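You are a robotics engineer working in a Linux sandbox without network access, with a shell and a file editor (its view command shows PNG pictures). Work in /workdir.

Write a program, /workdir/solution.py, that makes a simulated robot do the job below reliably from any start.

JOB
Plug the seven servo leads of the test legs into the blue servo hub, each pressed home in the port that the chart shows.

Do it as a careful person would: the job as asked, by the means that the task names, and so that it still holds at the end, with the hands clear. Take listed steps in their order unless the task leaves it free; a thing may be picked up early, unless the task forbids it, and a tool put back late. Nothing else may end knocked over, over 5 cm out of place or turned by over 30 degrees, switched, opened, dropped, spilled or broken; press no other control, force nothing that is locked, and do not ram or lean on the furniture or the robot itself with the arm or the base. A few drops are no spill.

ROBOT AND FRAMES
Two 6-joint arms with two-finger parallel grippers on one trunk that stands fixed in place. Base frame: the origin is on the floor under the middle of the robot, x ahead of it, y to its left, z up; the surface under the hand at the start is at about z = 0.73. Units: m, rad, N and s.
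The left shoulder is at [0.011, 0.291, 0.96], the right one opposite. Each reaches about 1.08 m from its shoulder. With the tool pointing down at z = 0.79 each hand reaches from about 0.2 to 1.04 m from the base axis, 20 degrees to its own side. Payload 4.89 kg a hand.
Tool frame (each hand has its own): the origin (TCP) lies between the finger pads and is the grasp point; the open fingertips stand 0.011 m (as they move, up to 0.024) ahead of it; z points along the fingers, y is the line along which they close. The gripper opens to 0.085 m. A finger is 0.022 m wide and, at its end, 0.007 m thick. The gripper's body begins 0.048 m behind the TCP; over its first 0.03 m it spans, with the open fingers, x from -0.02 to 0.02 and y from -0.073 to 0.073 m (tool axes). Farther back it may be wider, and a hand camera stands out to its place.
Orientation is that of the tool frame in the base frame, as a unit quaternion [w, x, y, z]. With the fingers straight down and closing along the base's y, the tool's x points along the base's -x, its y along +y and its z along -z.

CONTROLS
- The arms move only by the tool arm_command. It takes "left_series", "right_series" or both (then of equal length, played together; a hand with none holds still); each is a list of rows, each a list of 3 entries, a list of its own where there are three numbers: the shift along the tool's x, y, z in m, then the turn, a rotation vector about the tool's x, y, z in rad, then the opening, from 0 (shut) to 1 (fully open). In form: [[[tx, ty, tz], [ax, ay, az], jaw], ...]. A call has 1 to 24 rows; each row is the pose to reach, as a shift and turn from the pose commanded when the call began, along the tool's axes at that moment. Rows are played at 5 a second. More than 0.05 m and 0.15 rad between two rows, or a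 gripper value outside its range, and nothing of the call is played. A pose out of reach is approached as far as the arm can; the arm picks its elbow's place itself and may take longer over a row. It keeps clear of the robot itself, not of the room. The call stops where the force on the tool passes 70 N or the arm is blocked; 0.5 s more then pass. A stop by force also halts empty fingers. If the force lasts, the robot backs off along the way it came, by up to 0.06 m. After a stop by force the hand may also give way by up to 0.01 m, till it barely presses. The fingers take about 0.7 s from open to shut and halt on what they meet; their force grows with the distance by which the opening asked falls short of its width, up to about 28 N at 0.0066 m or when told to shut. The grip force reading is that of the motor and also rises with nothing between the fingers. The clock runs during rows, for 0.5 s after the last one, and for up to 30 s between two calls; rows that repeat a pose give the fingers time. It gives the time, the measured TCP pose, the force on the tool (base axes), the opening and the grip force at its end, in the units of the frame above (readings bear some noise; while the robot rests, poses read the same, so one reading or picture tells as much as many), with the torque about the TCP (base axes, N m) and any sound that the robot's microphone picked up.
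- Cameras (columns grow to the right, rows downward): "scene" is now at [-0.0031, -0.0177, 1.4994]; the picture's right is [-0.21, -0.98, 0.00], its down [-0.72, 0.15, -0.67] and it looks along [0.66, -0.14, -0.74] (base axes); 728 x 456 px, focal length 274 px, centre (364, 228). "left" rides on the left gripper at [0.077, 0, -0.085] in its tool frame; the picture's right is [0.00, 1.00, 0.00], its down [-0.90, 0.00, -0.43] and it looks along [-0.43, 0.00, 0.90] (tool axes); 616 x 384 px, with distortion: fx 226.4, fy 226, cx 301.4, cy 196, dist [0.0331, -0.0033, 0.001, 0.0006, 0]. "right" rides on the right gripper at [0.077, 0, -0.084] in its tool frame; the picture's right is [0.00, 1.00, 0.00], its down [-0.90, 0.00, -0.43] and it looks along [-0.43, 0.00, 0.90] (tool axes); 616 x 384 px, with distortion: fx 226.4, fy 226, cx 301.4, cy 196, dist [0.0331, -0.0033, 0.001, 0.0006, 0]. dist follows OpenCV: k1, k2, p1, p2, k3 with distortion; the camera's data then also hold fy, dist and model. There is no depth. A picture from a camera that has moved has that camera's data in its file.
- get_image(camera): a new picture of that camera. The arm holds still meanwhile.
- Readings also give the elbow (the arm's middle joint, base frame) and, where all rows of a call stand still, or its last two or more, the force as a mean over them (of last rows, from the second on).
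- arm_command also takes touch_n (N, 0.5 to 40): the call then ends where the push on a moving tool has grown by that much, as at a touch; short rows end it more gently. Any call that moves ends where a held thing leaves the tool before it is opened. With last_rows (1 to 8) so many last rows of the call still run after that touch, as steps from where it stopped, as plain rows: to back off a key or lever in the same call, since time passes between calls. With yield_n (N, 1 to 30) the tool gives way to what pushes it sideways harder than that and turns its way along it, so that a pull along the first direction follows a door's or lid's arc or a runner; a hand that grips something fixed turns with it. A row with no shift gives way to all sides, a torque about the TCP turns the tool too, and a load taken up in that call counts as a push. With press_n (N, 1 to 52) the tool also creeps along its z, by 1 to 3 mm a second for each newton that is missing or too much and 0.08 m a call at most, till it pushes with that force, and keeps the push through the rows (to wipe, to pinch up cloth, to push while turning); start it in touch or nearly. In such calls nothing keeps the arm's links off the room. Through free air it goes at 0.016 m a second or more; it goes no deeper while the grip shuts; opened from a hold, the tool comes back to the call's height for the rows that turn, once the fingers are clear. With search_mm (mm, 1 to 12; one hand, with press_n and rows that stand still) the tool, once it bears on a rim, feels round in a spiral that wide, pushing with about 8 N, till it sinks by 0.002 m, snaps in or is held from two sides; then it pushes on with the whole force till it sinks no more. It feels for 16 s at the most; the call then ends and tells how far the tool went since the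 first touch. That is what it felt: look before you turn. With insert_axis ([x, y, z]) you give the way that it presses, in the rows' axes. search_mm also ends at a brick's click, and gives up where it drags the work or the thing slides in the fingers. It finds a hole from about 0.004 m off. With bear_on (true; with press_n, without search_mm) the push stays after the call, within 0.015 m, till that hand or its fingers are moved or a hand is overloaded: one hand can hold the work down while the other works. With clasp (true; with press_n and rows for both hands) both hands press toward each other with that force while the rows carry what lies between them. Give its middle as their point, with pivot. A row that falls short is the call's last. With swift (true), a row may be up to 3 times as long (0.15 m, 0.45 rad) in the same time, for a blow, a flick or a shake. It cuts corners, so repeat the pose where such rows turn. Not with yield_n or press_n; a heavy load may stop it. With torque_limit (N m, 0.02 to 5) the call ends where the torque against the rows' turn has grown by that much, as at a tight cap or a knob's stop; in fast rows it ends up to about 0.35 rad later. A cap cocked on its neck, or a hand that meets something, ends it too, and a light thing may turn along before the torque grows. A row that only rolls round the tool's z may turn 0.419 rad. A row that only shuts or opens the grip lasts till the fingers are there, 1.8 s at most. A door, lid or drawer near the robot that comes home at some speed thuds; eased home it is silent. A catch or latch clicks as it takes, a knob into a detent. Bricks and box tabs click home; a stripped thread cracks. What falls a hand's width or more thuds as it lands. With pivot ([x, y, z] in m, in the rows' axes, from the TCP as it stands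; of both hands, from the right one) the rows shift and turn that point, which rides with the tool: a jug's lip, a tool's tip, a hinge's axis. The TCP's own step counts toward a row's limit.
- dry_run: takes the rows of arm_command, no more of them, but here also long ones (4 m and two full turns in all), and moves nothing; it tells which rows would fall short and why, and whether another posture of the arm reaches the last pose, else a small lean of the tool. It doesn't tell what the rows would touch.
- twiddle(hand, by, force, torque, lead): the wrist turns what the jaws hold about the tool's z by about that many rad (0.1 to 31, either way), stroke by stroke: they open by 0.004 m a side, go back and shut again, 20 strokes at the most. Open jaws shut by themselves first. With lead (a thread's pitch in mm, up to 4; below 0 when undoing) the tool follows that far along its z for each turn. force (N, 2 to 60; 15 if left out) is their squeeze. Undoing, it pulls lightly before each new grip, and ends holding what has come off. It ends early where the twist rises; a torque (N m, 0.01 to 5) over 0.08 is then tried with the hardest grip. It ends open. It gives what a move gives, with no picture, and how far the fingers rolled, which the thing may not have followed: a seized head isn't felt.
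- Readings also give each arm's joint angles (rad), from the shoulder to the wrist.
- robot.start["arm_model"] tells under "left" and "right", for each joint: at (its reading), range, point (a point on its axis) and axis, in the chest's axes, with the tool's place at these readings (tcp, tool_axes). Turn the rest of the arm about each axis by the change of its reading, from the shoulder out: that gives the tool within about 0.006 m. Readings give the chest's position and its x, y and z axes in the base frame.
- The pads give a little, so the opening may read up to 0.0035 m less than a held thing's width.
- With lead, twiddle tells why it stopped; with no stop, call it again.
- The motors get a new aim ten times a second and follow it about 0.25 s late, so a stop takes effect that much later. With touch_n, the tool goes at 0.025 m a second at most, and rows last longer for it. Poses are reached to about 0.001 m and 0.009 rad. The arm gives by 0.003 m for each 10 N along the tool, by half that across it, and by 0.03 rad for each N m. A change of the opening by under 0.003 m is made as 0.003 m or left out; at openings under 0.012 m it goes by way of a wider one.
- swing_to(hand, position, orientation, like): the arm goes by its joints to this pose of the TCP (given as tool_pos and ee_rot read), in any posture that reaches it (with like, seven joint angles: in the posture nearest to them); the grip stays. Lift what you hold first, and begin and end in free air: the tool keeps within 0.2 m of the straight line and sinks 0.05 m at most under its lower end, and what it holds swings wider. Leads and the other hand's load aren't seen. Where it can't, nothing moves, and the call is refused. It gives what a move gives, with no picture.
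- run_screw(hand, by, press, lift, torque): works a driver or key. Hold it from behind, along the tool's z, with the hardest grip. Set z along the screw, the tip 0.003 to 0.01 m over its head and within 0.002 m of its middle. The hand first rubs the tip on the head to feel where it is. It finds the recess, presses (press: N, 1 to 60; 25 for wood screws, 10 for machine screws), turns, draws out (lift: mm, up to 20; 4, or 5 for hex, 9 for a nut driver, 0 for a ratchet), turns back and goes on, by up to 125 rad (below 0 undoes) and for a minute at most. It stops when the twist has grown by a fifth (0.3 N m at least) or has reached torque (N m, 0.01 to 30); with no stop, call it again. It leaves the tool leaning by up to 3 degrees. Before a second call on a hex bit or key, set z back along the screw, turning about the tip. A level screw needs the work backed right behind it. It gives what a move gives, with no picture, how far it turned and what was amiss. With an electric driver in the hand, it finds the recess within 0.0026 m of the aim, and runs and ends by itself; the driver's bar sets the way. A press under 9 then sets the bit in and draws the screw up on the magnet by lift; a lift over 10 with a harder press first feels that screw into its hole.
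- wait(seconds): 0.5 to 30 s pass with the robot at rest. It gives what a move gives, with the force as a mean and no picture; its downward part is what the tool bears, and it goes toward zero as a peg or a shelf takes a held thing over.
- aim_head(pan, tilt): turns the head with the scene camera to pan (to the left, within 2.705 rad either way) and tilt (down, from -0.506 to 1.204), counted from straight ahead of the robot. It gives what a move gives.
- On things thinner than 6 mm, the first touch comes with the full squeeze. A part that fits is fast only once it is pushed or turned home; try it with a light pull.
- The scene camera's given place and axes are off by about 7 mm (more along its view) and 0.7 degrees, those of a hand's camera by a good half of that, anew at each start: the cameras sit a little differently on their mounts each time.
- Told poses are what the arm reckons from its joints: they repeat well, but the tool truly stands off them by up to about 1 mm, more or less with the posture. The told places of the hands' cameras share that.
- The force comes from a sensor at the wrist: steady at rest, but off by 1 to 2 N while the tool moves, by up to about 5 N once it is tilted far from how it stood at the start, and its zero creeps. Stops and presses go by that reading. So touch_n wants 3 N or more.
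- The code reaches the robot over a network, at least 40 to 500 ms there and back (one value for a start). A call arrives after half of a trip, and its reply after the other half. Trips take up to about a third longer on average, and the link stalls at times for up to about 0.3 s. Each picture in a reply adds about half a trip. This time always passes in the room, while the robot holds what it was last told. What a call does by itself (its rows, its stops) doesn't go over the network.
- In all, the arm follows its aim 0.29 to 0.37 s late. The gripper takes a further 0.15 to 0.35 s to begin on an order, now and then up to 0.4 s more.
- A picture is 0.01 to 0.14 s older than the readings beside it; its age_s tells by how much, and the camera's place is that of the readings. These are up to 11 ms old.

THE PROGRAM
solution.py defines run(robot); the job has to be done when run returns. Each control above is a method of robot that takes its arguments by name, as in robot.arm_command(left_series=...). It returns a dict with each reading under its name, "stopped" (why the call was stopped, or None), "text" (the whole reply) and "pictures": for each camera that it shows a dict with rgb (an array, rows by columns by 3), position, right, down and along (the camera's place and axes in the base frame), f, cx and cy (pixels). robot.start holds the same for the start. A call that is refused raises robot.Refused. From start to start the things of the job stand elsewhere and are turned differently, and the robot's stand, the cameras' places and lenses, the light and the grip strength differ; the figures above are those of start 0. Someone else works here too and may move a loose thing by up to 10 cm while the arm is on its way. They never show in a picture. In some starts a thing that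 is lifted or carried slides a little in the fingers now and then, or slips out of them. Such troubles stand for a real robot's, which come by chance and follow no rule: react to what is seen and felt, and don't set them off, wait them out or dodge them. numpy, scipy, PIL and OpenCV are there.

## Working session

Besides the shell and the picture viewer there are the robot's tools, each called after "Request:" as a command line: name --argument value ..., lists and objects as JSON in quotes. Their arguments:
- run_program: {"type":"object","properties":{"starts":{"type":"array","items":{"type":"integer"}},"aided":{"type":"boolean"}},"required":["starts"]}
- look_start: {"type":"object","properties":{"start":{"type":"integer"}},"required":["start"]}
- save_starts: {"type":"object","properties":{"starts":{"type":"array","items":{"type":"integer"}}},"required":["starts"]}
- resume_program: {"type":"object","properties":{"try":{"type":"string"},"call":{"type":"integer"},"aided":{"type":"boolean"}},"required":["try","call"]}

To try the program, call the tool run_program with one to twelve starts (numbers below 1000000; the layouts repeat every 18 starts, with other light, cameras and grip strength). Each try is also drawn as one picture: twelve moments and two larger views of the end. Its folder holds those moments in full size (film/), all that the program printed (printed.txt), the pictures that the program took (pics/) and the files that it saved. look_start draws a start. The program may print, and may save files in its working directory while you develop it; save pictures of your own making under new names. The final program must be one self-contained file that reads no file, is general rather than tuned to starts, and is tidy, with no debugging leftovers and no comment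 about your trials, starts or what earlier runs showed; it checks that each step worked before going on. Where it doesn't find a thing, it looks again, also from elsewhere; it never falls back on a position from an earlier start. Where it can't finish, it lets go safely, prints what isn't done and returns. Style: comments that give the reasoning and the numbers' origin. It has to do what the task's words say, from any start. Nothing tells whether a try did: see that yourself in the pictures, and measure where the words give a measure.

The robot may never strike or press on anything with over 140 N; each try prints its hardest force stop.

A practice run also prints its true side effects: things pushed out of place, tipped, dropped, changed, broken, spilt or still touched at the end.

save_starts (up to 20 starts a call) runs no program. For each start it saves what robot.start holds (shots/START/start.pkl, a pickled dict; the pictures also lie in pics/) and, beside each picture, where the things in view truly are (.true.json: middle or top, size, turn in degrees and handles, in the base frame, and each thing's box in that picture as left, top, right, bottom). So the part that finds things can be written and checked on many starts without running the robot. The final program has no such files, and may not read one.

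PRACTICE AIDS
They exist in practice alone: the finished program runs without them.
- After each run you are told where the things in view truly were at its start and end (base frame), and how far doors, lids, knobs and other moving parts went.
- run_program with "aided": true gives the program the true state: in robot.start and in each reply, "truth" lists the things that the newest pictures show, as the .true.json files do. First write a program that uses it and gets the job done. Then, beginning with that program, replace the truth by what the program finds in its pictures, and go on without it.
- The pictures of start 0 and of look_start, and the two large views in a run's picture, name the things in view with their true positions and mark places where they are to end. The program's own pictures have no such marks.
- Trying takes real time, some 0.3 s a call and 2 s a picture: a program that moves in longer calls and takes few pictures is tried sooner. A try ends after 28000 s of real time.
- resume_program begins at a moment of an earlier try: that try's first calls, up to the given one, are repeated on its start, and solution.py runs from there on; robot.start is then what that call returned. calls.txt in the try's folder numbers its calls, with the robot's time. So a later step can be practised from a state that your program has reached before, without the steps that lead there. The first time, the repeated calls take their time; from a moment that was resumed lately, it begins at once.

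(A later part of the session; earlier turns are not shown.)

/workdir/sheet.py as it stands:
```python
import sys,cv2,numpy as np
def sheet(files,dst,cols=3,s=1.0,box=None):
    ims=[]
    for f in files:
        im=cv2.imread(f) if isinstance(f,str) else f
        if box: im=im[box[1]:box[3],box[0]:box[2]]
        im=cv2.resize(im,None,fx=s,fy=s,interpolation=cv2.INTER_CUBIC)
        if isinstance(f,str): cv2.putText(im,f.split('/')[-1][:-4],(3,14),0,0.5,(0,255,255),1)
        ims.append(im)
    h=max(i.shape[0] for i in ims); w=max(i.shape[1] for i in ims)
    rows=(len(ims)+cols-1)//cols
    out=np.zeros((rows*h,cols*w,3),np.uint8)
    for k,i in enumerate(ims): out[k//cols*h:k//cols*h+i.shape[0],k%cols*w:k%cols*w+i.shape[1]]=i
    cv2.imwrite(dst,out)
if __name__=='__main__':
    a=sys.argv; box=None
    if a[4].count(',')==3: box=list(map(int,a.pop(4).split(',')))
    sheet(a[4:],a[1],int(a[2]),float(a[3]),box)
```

```bash
cd /workdir && sed -n 330,640p src/f_job.py; cat t32.py; cat lg.py
```

```text
        shifts = np.array(sorted(product(np.r_[-sizes, 0, sizes], repeat=2), key=effort))
        shifts = shifts[np.linalg.norm(middle[:2] + shifts - legs[:2], axis=1) < tether]
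        places, obstacles = [], self.obstacles(colour)
        for swing in np.radians(np.arange(-270, 271, 7.5)):
            # The wrist keeps 0.2 rad in hand to follow a plug that turns as it is let go.
            if abs(yaw_of(rest) + swing) < WRIST_YAW - 0.2:
                plugs = np.tile(lying(middle, yaw_of(rest) + swing, table), (len(shifts), 1, 1))
                plugs[:, :2, 3] += shifts
                # A quick sieve first: 18 mm beside the body take an open finger, and part of the hand must fit.
                sieve = ((clearance(plugs, BODY_FACES.reshape(-1, 3), obstacles) > 0.018)
                         & (clearance(plugs @ HOLD, hand_points(OPENINGS[1])[::5], obstacles) > 3 * MM))
                free = (k for k in np.flatnonzero(sieve) if self.ready_grip(colour, plugs[k], 3 * MM))
                # A turn counts as far as it moves the lead 5 cm behind the plug.
                places += [(effort(shifts[k]) + 0.05 * abs(swing), plugs[k]) for k in islice(free, 0, 31, 10)]
        return [plug for _, plug in sorted(places, key=lambda place: place[0])]

    def put_down(self, arm, colour, hold, way, plug):
        """Carry the plug along the way and set it on the table by feel."""
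        # Where the fingers reach past the plug, it falls the last few millimetres.
        tool = off_table(plug @ hold, arm.opening, arm.table)
        arm.move(*[each @ hold for each in way], shifted(tool, UP * 0.008), stride=25 * MM)
        arm.feel(5, tool)
        self.seen[colour] = plug

    def release(self, arm, colour):
        """Open the hand and lift it clear."""
        if arm.jaw == 0:
            arm.grip(max(arm.opening + 8 * MM, LET_GO))
        way = [arm.aim @ pose([0, 0, -0.025])]
        # Next to the legs a leaning hand lies under the leads that hang from them, and would lift them.
        upright = pose(way[0][:3, 3], facing(yaw_of(arm.aim), 0))
        if self.hemmed_in(arm.aim) and self.room(column(upright), arm.opening, colour) > 0:
            way.append(upright)
        arm.move(*way, raised(way[-1], TABLE_Z + SAFE_HEIGHT), stride=0.02)

    def lean_over(self, arm, plug):
        """Change from any grip to the lean for the socket, turning about the fingers' lower corner.

        The palm bends the lead as it comes down, so the fingers stay close round the plug meanwhile.
        """
        arm.grip(CAGE)
        start, end = arm.aim @ CORNER, plug @ HOLD @ CORNER
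        way = [between(start, end, share) @ np.linalg.inv(CORNER) for share in np.linspace(0.1, 1, 10)]
        if arm.feel(10, *[off_table(tool, CAGE, arm.table + MM) for tool in way]) > 3 * MM:
            raise Mishap("the hand has no room to lean")

    def loose_grips(self, colour, plug, table):
        """(tool, opening) for taking the plug in any way from above, the most upright first."""
        across = min(plug[:3, 1], plug[:3, 0], key=lambda axis: abs(axis[2]))
        down = across * across[2] - UP
        down /= np.linalg.norm(down)
        tilts = [(lean, roll) for lean in (0, -20, 20, -40, 40) for roll in (0, -10, 10, -20, 20)]
        for lean, roll in sorted(tilts, key=lambda tilt: abs(tilt[0]) + 3 * abs(tilt[1])):
            for closing in (across, -across):
                axes = np.c_[np.cross(closing, down), closing, down] @ turn([0, np.radians(lean), 0])
                tool = pose(centre_of(plug), axes @ turn([np.radians(roll), 0, 0])) @ pose([0, 0, 4 * MM - FINGERTIP])
                for opening in OPENINGS:
                    grip = off_table(tool, opening, table)
                    for grip in (shifted(grip, UP * rise) for rise in (0, 2 * MM, 4 * MM)):
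                        if abs(yaw_of(grip)) < WRIST_YAW and self.room(column(grip), opening, colour) > 0:
                            yield grip, opening
                            break

    def lay_out(self, colour, plug, failures):
        """Take the plug in any grip and set it down in a flat, free place; gives the arm and that place."""
        table = self.left.table
        places = self.resting_places(colour, table)
        grips = list(islice(self.loose_grips(colour, plug, table), 24))
        if failures > 1:
            # What foils two grips in a row is likely to lie beside the plug: another grip, another place.
            places = [place for place in places if np.linalg.norm(centre_of(place) - centre_of(plug)) > 0.01]
            grips = grips[2 * failures - 2:] + grips[:2 * failures - 2]
        # A plug on its side cannot be laid flat, as the hand would lie on the table. Leaning by
        # 45 degrees it is past its balance and falls flat.
        for rolls in ((0, 180), (45, -45, 135, -135)):
            for (tool, opening), place, roll in product(grips, places, rolls):
                goal = place @ pose([0, 0, 0], turn([0, 0, np.radians(roll)]))
                end = shifted(goal @ np.linalg.inv(plug) @ tool, UP * 8 * MM)
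                if (abs(yaw_of(end)) > WRIST_YAW or abs(yaw_of(end) - yaw_of(tool)) > 2.9 or end[2, 2] > -0.55
                        or apply(end, hand_points(WIDE))[:, 2].min() < table - 4 * MM
                        or self.room(column(end), opening, colour) < 0):
                    continue
                for arm in self.behind_first(place):
                    if self.can_fly(arm, tool, shifted(tool, UP * 0.05), end):
                        self.come_down(arm, colour, tool, opening)
                        self.close_on(arm, tool, (THICK - 3 * MM, WIDE + 6 * MM))
                        way = [shifted(plug, UP * 0.008), shifted(goal, UP * 0.008)]
                        if levelled(plug, table) is None or gap(plug, goal)[0] > 0.07:
                            way = self.ascent(plug, plug[:3, :3]) + self.ascent(goal, goal[:3, :3])[::-1]
                        self.put_down(arm, colour, np.linalg.inv(plug) @ arm.pose, way, goal)
                        return arm, lying(centre_of(place), yaw_of(place), arm.table)
        raise Mishap("the fingers cannot get at it")

    def take(self, colour, plug, failures):
        """(arm, hold) with the plug in the grip for the socket, or None if it had first to be laid flat.

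        The grip changes with the failures so far: wide, narrow, and by way of laying the plug out anew.
        """
        level = levelled(plug, self.left.table) is not None
        opening = level and not self.hemmed_in(plug) and failures % 3 < 2 and self.ready_grip(colour, plug)
        for arm in self.behind_first(plug) if opening else ():
            if self.can_fly(arm, shifted(plug @ HOLD, [0.01, 0, 0])):
                self.come_down(arm, colour, plug @ HOLD, OPENINGS[1] if failures % 3 else opening)
                return arm, self.pick(arm, colour, plug)
        arm, place = self.lay_out(colour, plug, failures)
        if level and arm.aim[:3, 1] @ place[:3, 1] > 0.9 and arm.reaches(place @ HOLD):
            self.lean_over(arm, place)
            return arm, self.pick(arm, colour, place)
        return self.release(arm, colour)

    # ------------------------------------------------------------ plugging in

    def touch_hub(self, arm, port, hold):
        """Set the nose on the hub's top in front of the socket; gives the socket at the height felt."""
        goal = over(port, IN_FRONT, -2 * MM) @ hold
        idle = arm.force
        for _ in range(5):
            arm.bear(goal)
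            # The force reads to within 2 N.
            if (arm.force - idle)[2] > 3.5:
                break
            goal = shifted(goal, -3 * MM * UP)
        return shifted(port, UP * (arm.pose[2, 3] - (over(port, IN_FRONT, 0) @ hold)[2, 3]))

    def push(self, arm, goal, rim):
        """Push down by growing steps, giving way to the socket's side force; True if the plug snaps in.

        The push is steered by position: a stop by force would back off and draw the plug out again.
        It is harder once the tool is 2 mm under the rim's height, where a finger may rub on a neighbour.
        """
        idle, snapped, height = arm.force, False, np.inf
        for _ in range(12):
            arm.bear(goal)
            force, sunk, height = arm.force - idle, height - arm.pose[2, 3], arm.pose[2, 3]
            snapped |= arm.heard("snap")
            wanted = HARD_PUSH if height < rim - 2 * MM and not snapped else FULL_PUSH
            if force[2] > wanted - 3 and (snapped or sunk < 0.25 * MM):
                break
            give = np.clip(force[:2] / SIDE_STIFFNESS, -0.7 * MM, 0.7 * MM)
            goal = shifted(goal, [*give, -np.clip((wanted - force[2]) / STIFFNESS, 0, 4 * MM)])
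        arm.bear(pose(arm.pose[:3, 3] + [0.3 * MM, 0, -0.5 * MM], arm.aim[:3, :3]))
        return snapped

    def seek(self, arm, port, hold):
        """Push at the socket, and beside it for as long as the nose meets the rim; True once it snaps in."""
        rim = (over(port, 0, 0) @ hold)[2, 3]
        # The camera cannot see how far the plug has swung toward or away from it, so misses are
        # followed up along that line. The socket's chamfer draws a plug in from 1.3 mm off.
        for miss in (0, 2, -2, 4, -4):
            # Under load the leaning arm slips forward, so it aims 0.5 mm short.
            ahead = (0.5 - miss) * MM
            arm.move(over(port, ahead, 2 * MM) @ hold, stride=5 * MM)
            if self.push(arm, over(port, ahead, -3.5 * MM) @ hold, rim):
                return True
            entered = arm.pose[2, 3] < rim - 3 * MM
            arm.move(raised(arm.aim, rim + 2 * MM), stride=4 * MM)
            if entered:
                break
        return False

    def let_go(self, arm):
        """Open by no more than the neighbours allow, and draw the fingers off."""
        arm.grip(LET_GO)
        back = arm.aim @ pose([0, 0, -0.03])
        arm.move(back, shifted(back, [-0.02, 0, 0.03]), stride=0.012)

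    def plug_in(self, arm, colour, hold):
        """Press the held plug home. Gives the hold as last seen if it would not go in, else None."""
        told = arm.port(self.ports[colour])
        for sweep, last in ((6 * MM, False), (11 * MM, True)):
            arm.move(over(told, IN_FRONT, 0.025) @ hold, stride=0.012)
            hold = self.regard(arm, colour, hold)
            arm.move(over(told, IN_FRONT, 3 * MM) @ hold, stride=0.008)
            port = self.touch_hub(arm, told, hold)
            # Slid forward, the plug has too little of the pads; slid back, the fingers would meet the hub.
            slide = (port @ hold)[2, 3] - (told @ HOLD)[2, 3]
            if not -2.5 * MM < slide < 7 * MM:
                break
            # Skimming over the socket and past it, the nose shoves aside any lead that has sagged onto the hub.
            arm.move(over(port, IN_FRONT, 1.5 * MM) @ hold, over(port, -sweep, 1.5 * MM) @ hold, stride=5 * MM)
            if self.seek(arm, port, hold):
                hold = self.regard(arm, colour, hold, slides=[0])
                # The catch also takes with a lead squeezed under the shoulder, 2 mm short of home.
                if last or (arm.pose @ np.linalg.inv(hold))[2, 3] < port[2, 3] + 1.1 * MM:
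                    return self.let_go(arm)
                print(f"{colour} plug: it stands proud; drawing it out again")
            arm.move(raised(arm.aim, (over(port, 0, 0.025) @ hold)[2, 3]), stride=4 * MM)
        return shifted(hold, [0, 0, told[2, 3] - port[2, 3]])

    def connect(self, colour):
        """Take one plug from wherever it is to its socket."""
        failures = 0
        for _ in range(6):
            try:
                plug = self.locate(colour)
                if plug is None:
                    return print(f"{colour} plug: it is not to be seen")
                taken = self.take(colour, plug, failures)
                if taken is None:
                    failures += failures % 3 == 2
                    continue
                arm, hold = taken
                port = arm.port(self.ports[colour])
                lane = over(port, 0.02, 0.047)
                arm.move(*[each @ hold for each in self.ascent(self.seen[colour], port[:3, :3]) + [lane]],
                         stride=25 * MM)
                hold = self.plug_in(arm, colour, hold)
                if hold is None:
                    return self.home.add(colour)
                print(f"{colour} plug: it does not go in; laying it down for a new grip")
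                failures += 1
                place = (self.resting_places(colour, arm.table) + [self.seen[colour]])[0]
                self.put_down(arm, colour, hold, [lane] + self.ascent(place, port[:3, :3])[::-1], place)
                self.release(arm, colour)
            except Mishap as why:
                print(f"{colour} plug: {why}")
                failures += 1
                self.free_hands(colour)

    def free_hands(self, colour):
        """After a mishap: set down what a hand still holds, open it and lift it clear."""
        for arm, _ in product(self.arms, range(3)):
            try:
                if arm.jaw == 0:
                    # The fingers get time to shut, if the plug is gone. It is looked for here first.
                    arm.grip(0)
                    self.seen[colour] = arm.pose @ np.linalg.inv(HOLD)
                    if arm.opening > 5 * MM and arm.pose[2, 3] > arm.table + 0.035:
                        arm.feel(4, shifted(arm.aim, UP * (arm.table + 0.025 - arm.aim[2, 3])))
                if arm.jaw == 0 or arm.aim[2, 3] < TABLE_Z + SAFE_HEIGHT - 0.01:
                    self.release(arm, colour)
            except Mishap as why:
                print(f"{arm.name} hand: {why}")

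    # ------------------------------------------------------------ checking

    def inspect(self):
        """{colour: height over home} of the plugs that still stand in their sockets, seen from low in front."""
        arm = self.left if self.left.aim[2, 3] < self.right.aim[2, 3] else self.right
        goals = [arm.hub @ pose([-0.055, way * arm.side * 0.04, 0.07], facing(0, np.radians(42))) for way in (1, -1)]
        self.fly(arm, goals[0])
        views = [arm.look()]
        arm.move(goals[1])
        views.append(arm.look())
        rises = {}
        for colour in self.home:
            port = arm.port(self.ports[colour])
            starts = [port @ pose([0, 0, -rise * MM]) for rise in range(0, 9, 2)]
            score, plug = climb(plug_score(views, colour), starts, [0, MM, 2 * MM, 0, 0, 0])
            # White hardly stands out from the table: there the hidden socket has to do.
            there = colour == "white" or score > 0.25 or shows(views, port, colour)
            if there and not vacant(views, arm.hub, self.ports[colour]):
                rises[colour] = plug[2, 3] - port[2, 3]
        return rises

    def press_again(self, colour, rise):
        """Take a plug that stands proud in its socket by the usual grip and press it home."""
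        arm = self.nearer_first(port_places(self.hub)[self.ports[colour]])[0]
        tool = shifted(arm.port(self.ports[colour]), UP * rise) @ HOLD
        try:
            arm.grip(CAGE)
            self.fly(arm, shifted(tool @ pose([0, 0, -0.03]), [-0.02, 0, 0.03]))
            arm.move(tool @ pose([0, 0, -0.03]))
            self.close_on(arm, tool, (WIDE - 1.5 * MM, WIDE + 1.5 * MM))
            self.push(arm, shifted(arm.aim, -2 * MM * UP), tool[2, 3])
            self.let_go(arm)
        except Mishap as why:
            print(f"{colour} plug: {why}")
            self.free_hands(colour)

    def work(self):
        self.survey()
        order = self.order()
        for _ in range(4):
            for colour in order:
                if colour in self.proud:
                    self.press_again(colour, self.proud[colour])
                elif colour not in self.home:
                    self.connect(colour)
            rises = self.inspect()
            self.home = set(rises)
            # The pictures give the height to about 1 mm; a plug that is off its catch stands 3.5 mm high.
            self.proud = {colour: rise for colour, rise in rises.items() if rise > 2 * MM}
            if len(self.home) == len(order) and not self.proud:
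                return


def run(robot):
    job = Job(robot)
    try:
        job.work()
    except (Mishap, robot.Refused) as why:
        print(f"Cannot go on: {why}")
    for arm in job.arms:
        try:
            job.park(arm)
        except Mishap as why:
            print(f"{arm.name} hand: {why}")
    undone = [colour for colour in COLOURS if colour not in job.home or colour in job.proud]
    print(f"Not pressed home: {', '.join(undone)}" if undone else "All seven leads are plugged in.")
from t28 import *
import sys
rows=[]
for d in sorted(glob.glob('runs/01[69]_*')):
    M=pickle.load(open(d+'/meta.pkl','rb')); k=0
    for n,tag,c,st,g in pickle.load(open(d+'/log.pkl','rb')):
        if tag.endswith(' pick'):
            col=tag.split()[0]; hub,mount=M[c]; p=tool(st,c)@np.linalg.inv(HOLD); v=View(g['pictures'][c],mount)
            t=[t for t in g['truth'] if t['name']==col+' plug']
            if not t: continue
            t=t[0]; k+=1
            if col!='white' and t['tilt']>87 and k%5: continue
            out=[]
            for pitch in (-8,0,8,16,24,32):
                starts=[lying(centre_of(p)+p[:3,2]*z*MM,yaw_of(p),table_of(hub),np.radians(pitch)) for z in range(-16,9,4)]
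                s,q=climb(plug_score([v],col),starts,[0,6*MM,4*MM,.3,0,0],300,3)
                s,q=climb(plug_score([v],col),lying(centre_of(q),yaw_of(q),table_of(hub),np.radians(pitch)),[0,1.5*MM,1.5*MM,.1,0,0],200,5)
                out.append(s)
            print(d[5:],n,col,'pitch',90-t['tilt'],'z',round(t['centre'][2]*1e3-730),' '.join('%.2f'%s for s in out),'->',(-8,0,8,16,24,32)[np.argmax(out)])
import sys,pickle,cv2,numpy as np,re
from sheet import sheet
def load(run): return pickle.load(open(f'{run}/log.pkl','rb'))
def show(run,pat,dst='v/a.png',cols=3,s=1.0,box=None,gamma=1.0):
    ims=[]
    for n,tag,c,st,g in load(run):
        if re.search(pat,f'{n} {tag} {c}'):
            im=g['pictures'][c]['rgb'][...,::-1].copy()
            if box: im=im[box[1]:box[3],box[0]:box[2]]
            im=(255*(im/255.)**gamma).astype(np.uint8)
            im=cv2.resize(im,None,fx=s,fy=s,interpolation=cv2.INTER_CUBIC)
            cv2.putText(im,f'{n} {tag} {c}',(3,14),0,0.5,(0,255,255),1); ims.append(im)
    sheet(ims,dst,cols); print(len(ims))
if __name__=='__main__':
    a=sys.argv
    show(a[1],a[2],a[3] if len(a)>3 else 'v/a.png',int(a[4]) if len(a)>4 else 3,float(a[5]) if len(a)>5 else 1,list(map(int,a[6].split(','))) if len(a)>6 else None,float(a[7]) if len(a)>7 else 1)
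```

```bash
cd /workdir && grep -v "bear\|  fit\|find_" runs/019_start3/detail.txt | cut -c1-230 | head -70; echo; grep -v "bear\|  fit\|find_" runs/019_start12/detail.txt | cut -c1-230 | head -50
```

```text
#16 right hub [ 0.5566 -0.0998  0.7604] 0.2726736513490123 [ 0.0004  0.0008  0.0049 -0.0038 -0.0001 -0.0022]
#31 left hub [ 0.5562 -0.0994  0.7614] 0.035235895013213794 [ 0.0038 -0.     -0.0023  0.0009 -0.007  -0.0035]
#49 legs [ 0.1981  0.0004 -0.03  ] {'purple': 3, 'orange': 6, 'green': 2, 'white': 4, 'blue': 0, 'yellow': 5, 'red': 1} ['white', 'green', 'purple', 'orange', 'yellow', 'red', 'blue']
#55 white located c [ 0.6491 -0.0425  0.7369] yaw 5 tilt 90 up 1.00 truth [0.649, -0.043, 0.735] yaw 6.0 tilt 90
#63 white laid out from c [ 0.6491 -0.0425  0.7369] yaw 5 tilt 90 up 1.00 to c [ 0.6492 -0.0425  0.7369] yaw -10 tilt 9 right
#74 white picked c [ 0.6507 -0.053   0.7359] yaw -10 tilt 90 up 1.00 truth [0.65, -0.052, 0.735] yaw -2.0 tilt 90 hold [0.4094 0.     0.1725] right 0.0151
#78 white regard [ 0.4094 -2.2063  7.1051] c [ 0.5429 -0.1258  0.8107] yaw 106 tilt 0 up 0.00 truth [0.544, -0.128, 0.81] yaw 90.0 tilt 0
#80 touch 0.5 slide -6.6
#80 PRINT white plug: it does not go in; laying it down for a new grip
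#91 white located c [ 0.6511 -0.0716  0.7391] yaw 16 tilt 77 up 0.98 truth [0.651, -0.072, 0.74] yaw 21.0 tilt 71
#100 PRINT white laid out from c [ 0.6511 -0.0716  0.7391] yaw 16 tilt 77 up 0.98 to c [ 0.6473 -0.0716  0.7369] yaw -6 tilt 90 right
#103 heard None stop stopped in row 11 (right hand): the force on the tool changed by as much as was asked; the commanded pose now lies on th
#103 PRINT white plug: the hand has no room to lean
#110 white located c [ 0.6479 -0.081   0.7402] yaw 20 tilt 70 up 0.94 truth [0.647, -0.081, 0.741] yaw 23.0 tilt 65
#119 PRINT white laid out from c [ 0.6479 -0.081   0.7402] yaw 20 tilt 70 up 0.94 to c [ 0.63   -0.0809  0.7369] yaw 5 tilt 90  right
#127 white located c [ 0.6327 -0.0743  0.7401] yaw 27 tilt 70 up 0.94 truth [0.632, -0.075, 0.739] yaw 28.0 tilt 66
#135 PRINT white laid out from c [ 0.6327 -0.0743  0.7401] yaw 27 tilt 70 up 0.94 to c [ 0.6208 -0.0742  0.7369] yaw 12 tilt 90 right
#146 white picked c [ 0.613  -0.0625  0.7359] yaw 12 tilt 90 up 1.00 truth [0.613, -0.064, 0.739] yaw 31.0 tilt 72 hold [0.4094 0.     0.2312] right 0.0151
#150 white regard [ 0.4094 -0.6773 -4.0039] c [ 0.543  -0.1276  0.7999] yaw 57 tilt 0 up 0.00 truth [0.54, -0.128, 0.802] yaw 88.0 tilt 17
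#153 touch -2.5 slide 1.5
#183 white regard [ 0.4094 -0.6773 -4.0039] c [ 0.543  -0.1279  0.8038] yaw -52 tilt 0 up -0.00 truth [0.541, -0.129, 0.812] yaw 90.0 tilt 43
#189 touch -12.4 slide -8.4
#189 PRINT white plug: it does not go in; laying it down for a new grip
#192 heard None stop stopped in row 3 (right hand): the force on the tool changed by as much as was asked; the commanded pose now lies on the
#200 white located c [ 0.6254 -0.0842  0.7456] yaw 9 tilt 80 up 0.19 truth [0.624, -0.086, 0.744] yaw 71.0 tilt 60
#208 PRINT white laid out from c [ 0.6254 -0.0842  0.7456] yaw 9 tilt 80 up 0.19 to c [ 0.6287 -0.1942  0.7369] yaw 19 tilt 90 right
#303 white located c [ 0.6414 -0.1815  0.7369] yaw 51 tilt 90 up 1.00 truth [0.638, -0.181, 0.747] yaw 134.0 tilt 44
#311 PRINT white laid out from c [ 0.6414 -0.1815  0.7369] yaw 51 tilt 90 up 1.00 to c [ 0.6294 -0.1815  0.7369] yaw 51 tilt 90 right
#320 PRINT white plug: the fingers shut to 11.2 mm
#328 green located c [ 0.5042 -0.2654  0.7359] yaw 91 tilt 90 up 1.00 truth [0.503, -0.265, 0.735] yaw 90.0 tilt 90
#335 green picked c [ 0.5039 -0.2656  0.7359] yaw 91 tilt 90 up 1.00 truth [0.503, -0.265, 0.735] yaw 90.0 tilt 90 hold [0.3094 0.     0.2372] right 0.0151
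#339 green regard [ 0.3094 -0.1629  0.776 ] c [ 0.5428 -0.0721  0.8043] yaw -47 tilt 0 up -0.01 truth [0.543, -0.072, 0.803] yaw 91.0 tilt 1
#341 touch 0.7 slide -0.0
#346 heard snap stop None
#350 green regard [ 0.3094 -0.1999  1.1069] c [ 0.5555 -0.0718  0.772 ] yaw 256 tilt 0 up -0.00 truth [0.556, -0.072, 0.77] yaw 91.0 tilt 0
#350 rise 0.4
#352 let go 0.018
#357 purple located c [ 0.5654 -0.3854  0.7359] yaw 85 tilt 90 up 1.00 truth [0.565, -0.385, 0.735] yaw 84.0 tilt 90
#364 purple picked c [ 0.5652 -0.3854  0.7359] yaw 85 tilt 90 up 1.00 truth [0.565, -0.385, 0.735] yaw 84.0 tilt 90 hold [0.4094 0.     0.0451] right 0.0151
#368 purple regard [ 0.4094 -0.0048  0.2986] c [ 0.5431 -0.1003  0.8041] yaw 224 tilt 0 up -0.00 truth [0.544, -0.1, 0.803] yaw 90.0 tilt 1
#370 touch 0.1 slide -0.2
#375 heard snap stop None
#379 purple regard [0.4094 0.1886 0.4464] c [ 0.5564 -0.0998  0.771 ] yaw -23 tilt 0 up -0.00 truth [0.557, -0.1, 0.77] yaw 91.0 tilt 3
#379 rise 0.1
#381 let go 0.018
#386 orange located c [ 0.5341 -0.313   0.7359] yaw 90 tilt 90 up 1.00 truth [0.533, -0.313, 0.735] yaw 89.0 tilt 90
#393 orange picked c [ 0.5339 -0.3126  0.7359] yaw 90 tilt 90 up 1.00 truth [0.533, -0.313, 0.735] yaw 89.0 tilt 90 hold [0.0094 0.     0.0937] right 0.0151
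#396 orange regard [ 0.0094 -0.4331 -0.0302] c [ 0.5428 -0.1838  0.8032] yaw 189 tilt 0 up -0.00 truth [0.544, -0.184, 0.803] yaw 91.0 tilt 1
#398 touch -0.3 slide -0.2
#403 heard snap stop None
#407 orange regard [ 0.0094 -0.4956  0.2248] c [ 0.5556 -0.1833  0.7707] yaw 90 tilt 0 up 0.00 truth [0.556, -0.184, 0.77] yaw 90.0 tilt 1
#407 rise 0.0
#409 let go 0.018
#415 yellow located c [0.502  0.1545 0.7369] yaw 87 tilt 90 up 1.00 truth [0.501, 0.154, 0.735] yaw 86.0 tilt 90
#422 yellow picked c [0.5019 0.1549 0.7369] yaw 87 tilt 90 up 1.00 truth [0.501, 0.154, 0.735] yaw 86.0 tilt 90 hold [ 0.6154  0.     -0.5603] left 0.0148
#426 yellow regard [ 0.6154 -1.1212 -0.3781] c [ 0.5423 -0.1542  0.8049] yaw -90 tilt 0 up -0.00 truth [0.543, -0.155, 0.804] yaw 90.0 tilt 0
#429 touch -0.3 slide 0.1
#434 heard snap stop None
#438 yellow regard [ 0.6154 -0.9048  0.2632] c [ 0.5553 -0.1556  0.7722] yaw 206 tilt 0 up -0.00 truth [0.556, -0.156, 0.77] yaw 90.0 tilt 1
#438 rise 0.6
#440 let go 0.018
#445 red located c [0.5118 0.2027 0.7369] yaw 77 tilt 90 up 1.00 truth [0.511, 0.202, 0.735] yaw 76.0 tilt 90
#452 red picked c [0.5115 0.2027 0.7369] yaw 77 tilt 90 up 1.00 truth [0.511, 0.202, 0.735] yaw 76.0 tilt 90 hold [ 0.3154  0.     -0.0751] left 0.0148
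#455 red regard [ 0.3154 -0.6271  1.228 ] c [ 0.5429 -0.0425  0.8059] yaw 32 tilt 0 up 0.00 truth [0.544, -0.043, 0.804] yaw 90.0 tilt 1
#457 touch 0.4 slide -0.8
#462 heard snap stop None
#466 red regard [ 0.3154 -1.1465  0.3416] c [ 0.5555 -0.0432  0.7718] yaw -68 tilt 0 up -0.00 truth [0.556, -0.044, 0.77] yaw 90.0 tilt 2
#466 rise -0.5
#468 let go 0.018
#472 red truth [0.556, -0.044, 0.77] yaw 90.0 tilt 0

#16 right hub [ 0.6061 -0.0014  0.7609] -0.13567161189355623 [ 0.0009 -0.001   0.0021  0.0042  0.0037  0.0006]
#31 left hub [0.607  0.0004 0.7607] -0.2770149579123534 [ 0.0041 -0.0008  0.0067 -0.0036  0.0005  0.006 ]
#49 legs [ 0.199   0.0004 -0.03  ] {'purple': 3, 'orange': 6, 'green': 2, 'white': 4, 'blue': 0, 'yellow': 5, 'red': 1} ['white', 'green', 'purple', 'orange', 'yellow', 'red', 'blue']
#55 white located c [0.6855 0.0246 0.7362] yaw 8 tilt 90 up 1.00 truth [0.685, 0.024, 0.735] yaw 8.0 tilt 90
#64 white laid out from c [0.6855 0.0246 0.7362] yaw 8 tilt 90 up 1.00 to c [0.6815 0.0246 0.7362] yaw 8 tilt 90 up  right
#67 heard None stop stopped in row 11 (right hand): the force on the tool changed by as much as was asked; the commanded pose now lies on th
#67 PRINT white plug: the hand has no room to lean
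#80 white located c [ 0.6598 -0.0542  0.7382] yaw 66 tilt 79 up 0.98 truth [0.659, -0.053, 0.74] yaw 71.0 tilt 79
#87 PRINT white laid out from c [ 0.6598 -0.0542  0.7382] yaw 66 tilt 79 up 0.98 to c [ 0.66   -0.054   0.7362] yaw 28 tilt 90 right
#98 PRINT white plug: the fingers shut to 0.0 mm
#106 white located c [ 0.7062 -0.1074  0.7396] yaw 81 tilt 70 up 0.94 truth [0.706, -0.106, 0.74] yaw 84.0 tilt 70
#113 PRINT white laid out from c [ 0.7062 -0.1074  0.7396] yaw 81 tilt 70 up 0.94 to c [ 0.7022 -0.1254  0.7362] yaw 81 tilt 90 right
#124 white picked c [ 0.6883 -0.1313  0.7364] yaw 81 tilt 90 up 1.00 truth [0.689, -0.13, 0.737] yaw 103.0 tilt 78 hold [0.1485 0.     0.357 ] right 0.0152
#127 white regard [ 0.1485  0.9864 -6.7159] c [ 0.5917 -0.0304  0.7967] yaw -65 tilt 0 up -0.01 truth [0.59, -0.029, 0.797] yaw 89.0 tilt 9
#130 touch -1.7 slide 5.0
#148 white regard [ 0.1485  1.0863 -2.4397] c [ 0.5918 -0.0292  0.8087] yaw 261 tilt 0 up -0.00 truth [0.591, -0.028, 0.81] yaw 90.0 tilt 14
#151 touch -2.2 slide 0.2
#181 PRINT white plug: it does not go in; laying it down for a new grip
#184 heard None stop stopped in row 3 (right hand): the force on the tool changed by as much as was asked; the commanded pose now lies on the
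#191 white located c [ 0.708  -0.1164  0.74  ] yaw 103 tilt 68 up 0.93 truth [0.708, -0.115, 0.741] yaw 111.0 tilt 65
#198 PRINT white laid out from c [ 0.708  -0.1164  0.74  ] yaw 103 tilt 68 up 0.93 to c [ 0.7079 -0.1343  0.7362] yaw 88 tilt 90 right
#209 white picked c [ 0.696  -0.1427  0.7364] yaw 88 tilt 90 up 1.00 truth [0.697, -0.141, 0.738] yaw 111.0 tilt 75 hold [ 0.6485  0.     -0.0871] right 0.0152
#213 white regard [ 0.6485  0.7693 -8.9781] c [ 0.5922 -0.0304  0.7956] yaw 239 tilt 0 up -0.00 truth [0.589, -0.03, 0.797] yaw 88.0 tilt 14
#216 touch -2.6 slide 6.4
#234 white regard [ 0.6485  1.1885 -2.0039] c [ 0.5923 -0.0302  0.8108] yaw 17 tilt 0 up 0.00 truth [0.589, -0.029, 0.816] yaw 90.0 tilt 43
#240 touch -10.4 slide -8.4
#240 PRINT white plug: it does not go in; laying it down for a new grip
#243 heard None stop stopped in row 3 (right hand): the force on the tool changed by as much as was asked; the commanded pose now lies on the
#250 white located c [ 0.7049 -0.1223  0.7393] yaw 93 tilt 72 up 0.95 truth [0.703, -0.121, 0.742] yaw 147.0 tilt 69
#257 PRINT white laid out from c [ 0.7049 -0.1223  0.7393] yaw 93 tilt 72 up 0.95 to c [ 0.7009 -0.1342  0.7362] yaw 78 tilt 90 right
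#264 PRINT white plug: the fingers shut to 11.2 mm
#267 PRINT right hand: a pose is out of reach
#268 PRINT right hand: a pose is out of reach
#269 PRINT right hand: a pose is out of reach
#270 dry right hand would fall short: row 1 (row 1: joint 3 at its end (1 is at the shoulder); short by 0.019 m and 0.0 rad; another posture of the arm reaches the last 
#271 PRINT white plug: a pose is out of reach
#272 PRINT right hand: a pose is out of reach
#273 PRINT right hand: a pose is out of reach
#274 PRINT right hand: a pose is out of reach
#275 dry right hand would fall short: row 1 (row 1: joint 3 at its end (1 is at the shoulder); short by 0.007 m and 0.0 rad; another posture of the arm reaches the last 
#276 PRINT green plug: a pose is out of reach
#281 green located c [ 0.576  -0.1542  0.7364] yaw 80 tilt 90 up 1.00 truth [0.576, -0.153, 0.735] yaw 79.0 tilt 90
#288 green picked c [ 0.576  -0.154   0.7364] yaw 79 tilt 90 up 1.00 truth [0.576, -0.153, 0.735] yaw 79.0 tilt 90 hold [0.3485 0.     0.1013] right 0.0152
#292 green regard [0.3485 0.9138 0.3101] c [0.5924 0.0261 0.805 ] yaw 211 tilt 0 up -0.00 truth [0.592, 0.027, 0.804] yaw 90.0 tilt 4
#294 touch 0.3 slide 0.0
#299 heard snap stop None
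#303 green regard [0.3485 1.046  1.0012] c [0.6059 0.0268 0.7721] yaw 264 tilt 0 up -0.00 truth [0.606, 0.028, 0.77] yaw 90.0 tilt 1
#303 rise 0.5
#305 let go 0.0182
#310 purple located c [ 0.544  -0.2792  0.7364] yaw 97 tilt 90 up 1.00 truth [0.544, -0.278, 0.735] yaw 96.0 tilt 90
```

```bash
cd /workdir && cat t24.py t27.py; python3 t27.py
```

```text
# plan test: for all layouts, what does take() do for each plug
import pickle,glob,json,time
from core import *
np.set_printoptions(precision=3,suppress=True,linewidth=200)
class R: pass
for run in sorted(glob.glob('runs/016_start*')):
    M=pickle.load(open(f'{run}/meta.pkl','rb'))
    r=R(); r.start=pickle.load(open('shots/0/start.pkl','rb'))
    J=Job(r); J.legs,J.furniture,J.ports,J.seen,J.rests=M['state']; J.hub=J.left.hub=M['left'][0]; J.right.hub=M['right'][0]
    for c in ('white','green'):
        if c in J.seen:
            p=J.seen[c]; t=time.time(); P=J.resting_places(c,J.left.table); t=time.time()-t
            g=next(J.loose_grips(c,p,J.left.table))
            print(run,c,J.local(centre_of(p)),round(np.degrees(yaw_of(p))),J.ready_grip(c,p),len(P),'%.1fs'%t,[(1e3*(centre_of(q)-centre_of(p))[:2],round(np.degrees(yaw_of(q)))) for q in P[:3]],np.degrees(yaw_of(g[0])),g[0][2,2:],g[1])
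import pickle,glob,numpy as np,re,sys
from core import *
np.set_printoptions(precision=1,suppress=True,linewidth=200)
for d in sorted(glob.glob('runs/019_*')):
    M=pickle.load(open(d+'/meta.pkl','rb')); hub=M['left'][0]; w0=M['state'][3].get('white')
    for n,tag,c,st,g in pickle.load(open(d+'/log.pkl','rb')):
        if tag=='white pick':
            w,x,y,z=st[c+'_ee_rot']; T=pose(st[c+'_tool_pos'],Rotation.from_quat([x,y,z,w]).as_matrix()); p=T@np.linalg.inv(HOLD)
            t=[t for t in g['truth'] if t['name']=='white plug']
            if not t: print(d,n,'none'); continue
            t=t[0]; off=1e3*(np.array(t['centre'])-apply(p,[0,0,-0.0105]))@p[:3,:3]
            print(d[9:],n,c,'init',None if w0 is None else (1e3*apply(np.linalg.inv(hub),centre_of(w0))[:2],round(np.degrees(yaw_of(w0)))),'place',1e3*apply(np.linalg.inv(hub),centre_of(p))[:2],round(np.degrees(yaw_of(p))),'off',off,'tilt',t['tilt'],'F',st[c+'_wrist_force'])
start10 121 right init (array([87.4, 72.7]), -85) place [68.6 85.6] -88 off [-1.9  0.8 -0.6] tilt 90 F [1.2, 1.6, 2.1]
start11 67 right init (array([75.9,  2.4]), -93) place [75.6  1.8] -94 off [-0.9  1.2  0.8] tilt 90 F [1.7, -1.2, 1.1]
start12 91 right init (array([77.3, 22.4]), -82) place [ 53.7 -54.9] -61 off [ 2.   0.1 -7.7] tilt 74 F [-0.5, 0.8, 0.6]
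start12 93 right init (array([77.3, 22.4]), -82) place [ 56.3 -63. ] -47 off [  1.2   1.9 -17.4] tilt 75 F [-1.1, 0.3, 0.6]
start12 95 right init (array([77.3, 22.4]), -82) place [ 68.  -76.3] -62 off [  4.7   9.2 -32.5] tilt 61 F [-0.5, 0.3, 0.4]
start12 117 right init (array([77.3, 22.4]), -82) place [  96.4 -124.9] -9 off [ 1.4 -1.   5.3] tilt 76 F [-0.1, -0.2, 0.8]
start12 119 right init (array([77.3, 22.4]), -82) place [  89.9 -126.9] -9 off [ 1.4 -1.6  2.5] tilt 78 F [-0.2, -0.5, 0.8]
start12 121 right init (array([77.3, 22.4]), -82) place [  85.6 -129.2] -9 off [ 0.3 -1.3  2.3] tilt 78 F [-0.3, -1.0, 1.1]
start12 202 right init (array([77.3, 22.4]), -82) place [ 102.  -134.4] -2 off [ 0.5 -1.6  2.8] tilt 75 F [0.3, -1.0, 3.5]
start12 204 right init (array([77.3, 22.4]), -82) place [  98. -137.] -2 off [ 0.5 -2.1  2.8] tilt 75 F [0.3, 0.2, 3.8]
start12 206 right init (array([77.3, 22.4]), -82) place [  94.2 -139.8] -2 off [ 0.5 -1.3  3. ] tilt 75 F [0.7, 0.9, 4.7]
start12 261 right init (array([77.3, 22.4]), -82) place [  95.4 -134.4] -12 off [2.3 1.3 0.6] tilt 74 F [0.0, -0.8, 2.5]
start14 67 right init (array([62.4, 15.2]), -90) place [66.  14.9] -90 off [-1.9 -0.4  1.2] tilt 90 F [1.0, 1.0, 1.8]
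start15 73 right init (array([58.7, 24.5]), -95) place [64.  24.9] -87 off [-1.9 -0.3  0.4] tilt 90 F [-3.1, 0.5, -0.7]
start17 69 right init (array([56.4, 61.8]), -85) place [63.7 66.7] -86 off [-1.  -0.9 -1.2] tilt 90 F [0.1, 0.0, -0.7]
start3 67 right init (array([93.1, 55.9]), -84) place [93.3 56.3] -100 off [-1.4  0.9 -2.4] tilt 90 F [-1.2, -0.6, -1.2]
start3 69 right init (array([93.1, 55.9]), -84) place [94.6 53.1] -100 off [-1.4  0.8 -4.2] tilt 90 F [-2.2, -0.1, -1.8]
start3 71 right init (array([93.1, 55.9]), -84) place [93.8 50.6] -99 off [-1.1  0.5 -3.7] tilt 90 F [-4.2, 4.8, -2.1]
start3 139 right init (array([93.1, 55.9]), -84) place [64.3 25.1] -78 off [ 1.7 -1.8  3.2] tilt 69 F [-5.0, 0.3, 2.0]
start3 141 right init (array([93.1, 55.9]), -84) place [61.4 29.2] -78 off [ 2.1 -1.9  3.1] tilt 72 F [-1.3, -0.7, -0.9]
start3 143 right init (array([93.1, 55.9]), -84) place [59.  32.7] -78 off [ 2.9 -1.7  2.6] tilt 72 F [-1.9, -0.9, -1.2]
start3 315 right init (array([93.1, 55.9]), -84) place [ 73.4 -83. ] -39 off [8.7 2.2 2.1] tilt 46 F [-2.4, 0.6, 0.1]
start3 317 right init (array([93.1, 55.9]), -84) place [ 66.1 -79.6] -39 off [10.2  2.8 -4.1] tilt 45 F [-1.9, 0.2, 0.4]
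start6 68 right init (array([81.6, 39. ]), -93) place [79.5 41.1] -94 off [-0.7  0.  -3.2] tilt 90 F [-2.9, 0.8, 0.4]
start6 70 right init (array([81.6, 39. ]), -93) place [81.5 37.7] -94 off [-0.2  1.4 -7.8] tilt 90 F [-3.1, 1.4, -0.4]
start6 72 right init (array([81.6, 39. ]), -93) place [82.2 28.7] -95 off [-0.   0.8 -8.8] tilt 90 F [-5.1, 1.8, 1.5]
start6 105 right init (array([81.6, 39. ]), -93) place [81.2 38.9] -90 off [ 2.4 -1.9  1.9] tilt 80 F [-3.5, -0.3, 0.2]
start6 191 left init (array([81.6, 39. ]), -93) place [ 61.1 108.8] 17 off [-0.5  1.8  0.1] tilt 86 F [-0.6, 0.6, 0.3]
start8 65 right init (array([71.8, -5.2]), -93) place [72.  -5.3] -94 off [-2.2 -0.   1.1] tilt 90 F [-0.8, 1.1, -0.3]
start9 67 right init (array([55.9, 44.3]), -87) place [64.2 45.5] -88 off [-2.1 -0.5 -0.3] tilt 90 F [0.2, -0.4, 1.0]
```

```bash
cd /workdir && python3 lg.py runs/019_start3 '^(5\d|6\d|7\d|9\d|1[01]\d|12\d|13\d) white' v/a.png 3 1.0; ls runs/019_start3 runs/019_start3/film
```

```text
12
runs/019_start3:
calls.txt
detail.txt
film
film.png
log.pkl
meta.pkl
pics
printed.txt
solution.py

runs/019_start3/film:
00_0s.png
01_40s.png
02_66s.png
03_103s.png
04_156s.png
05_230s.png
06_292s.png
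07_409s.png
08_566s.png
09_743s.png
10_824s.png
11_906s.png
```

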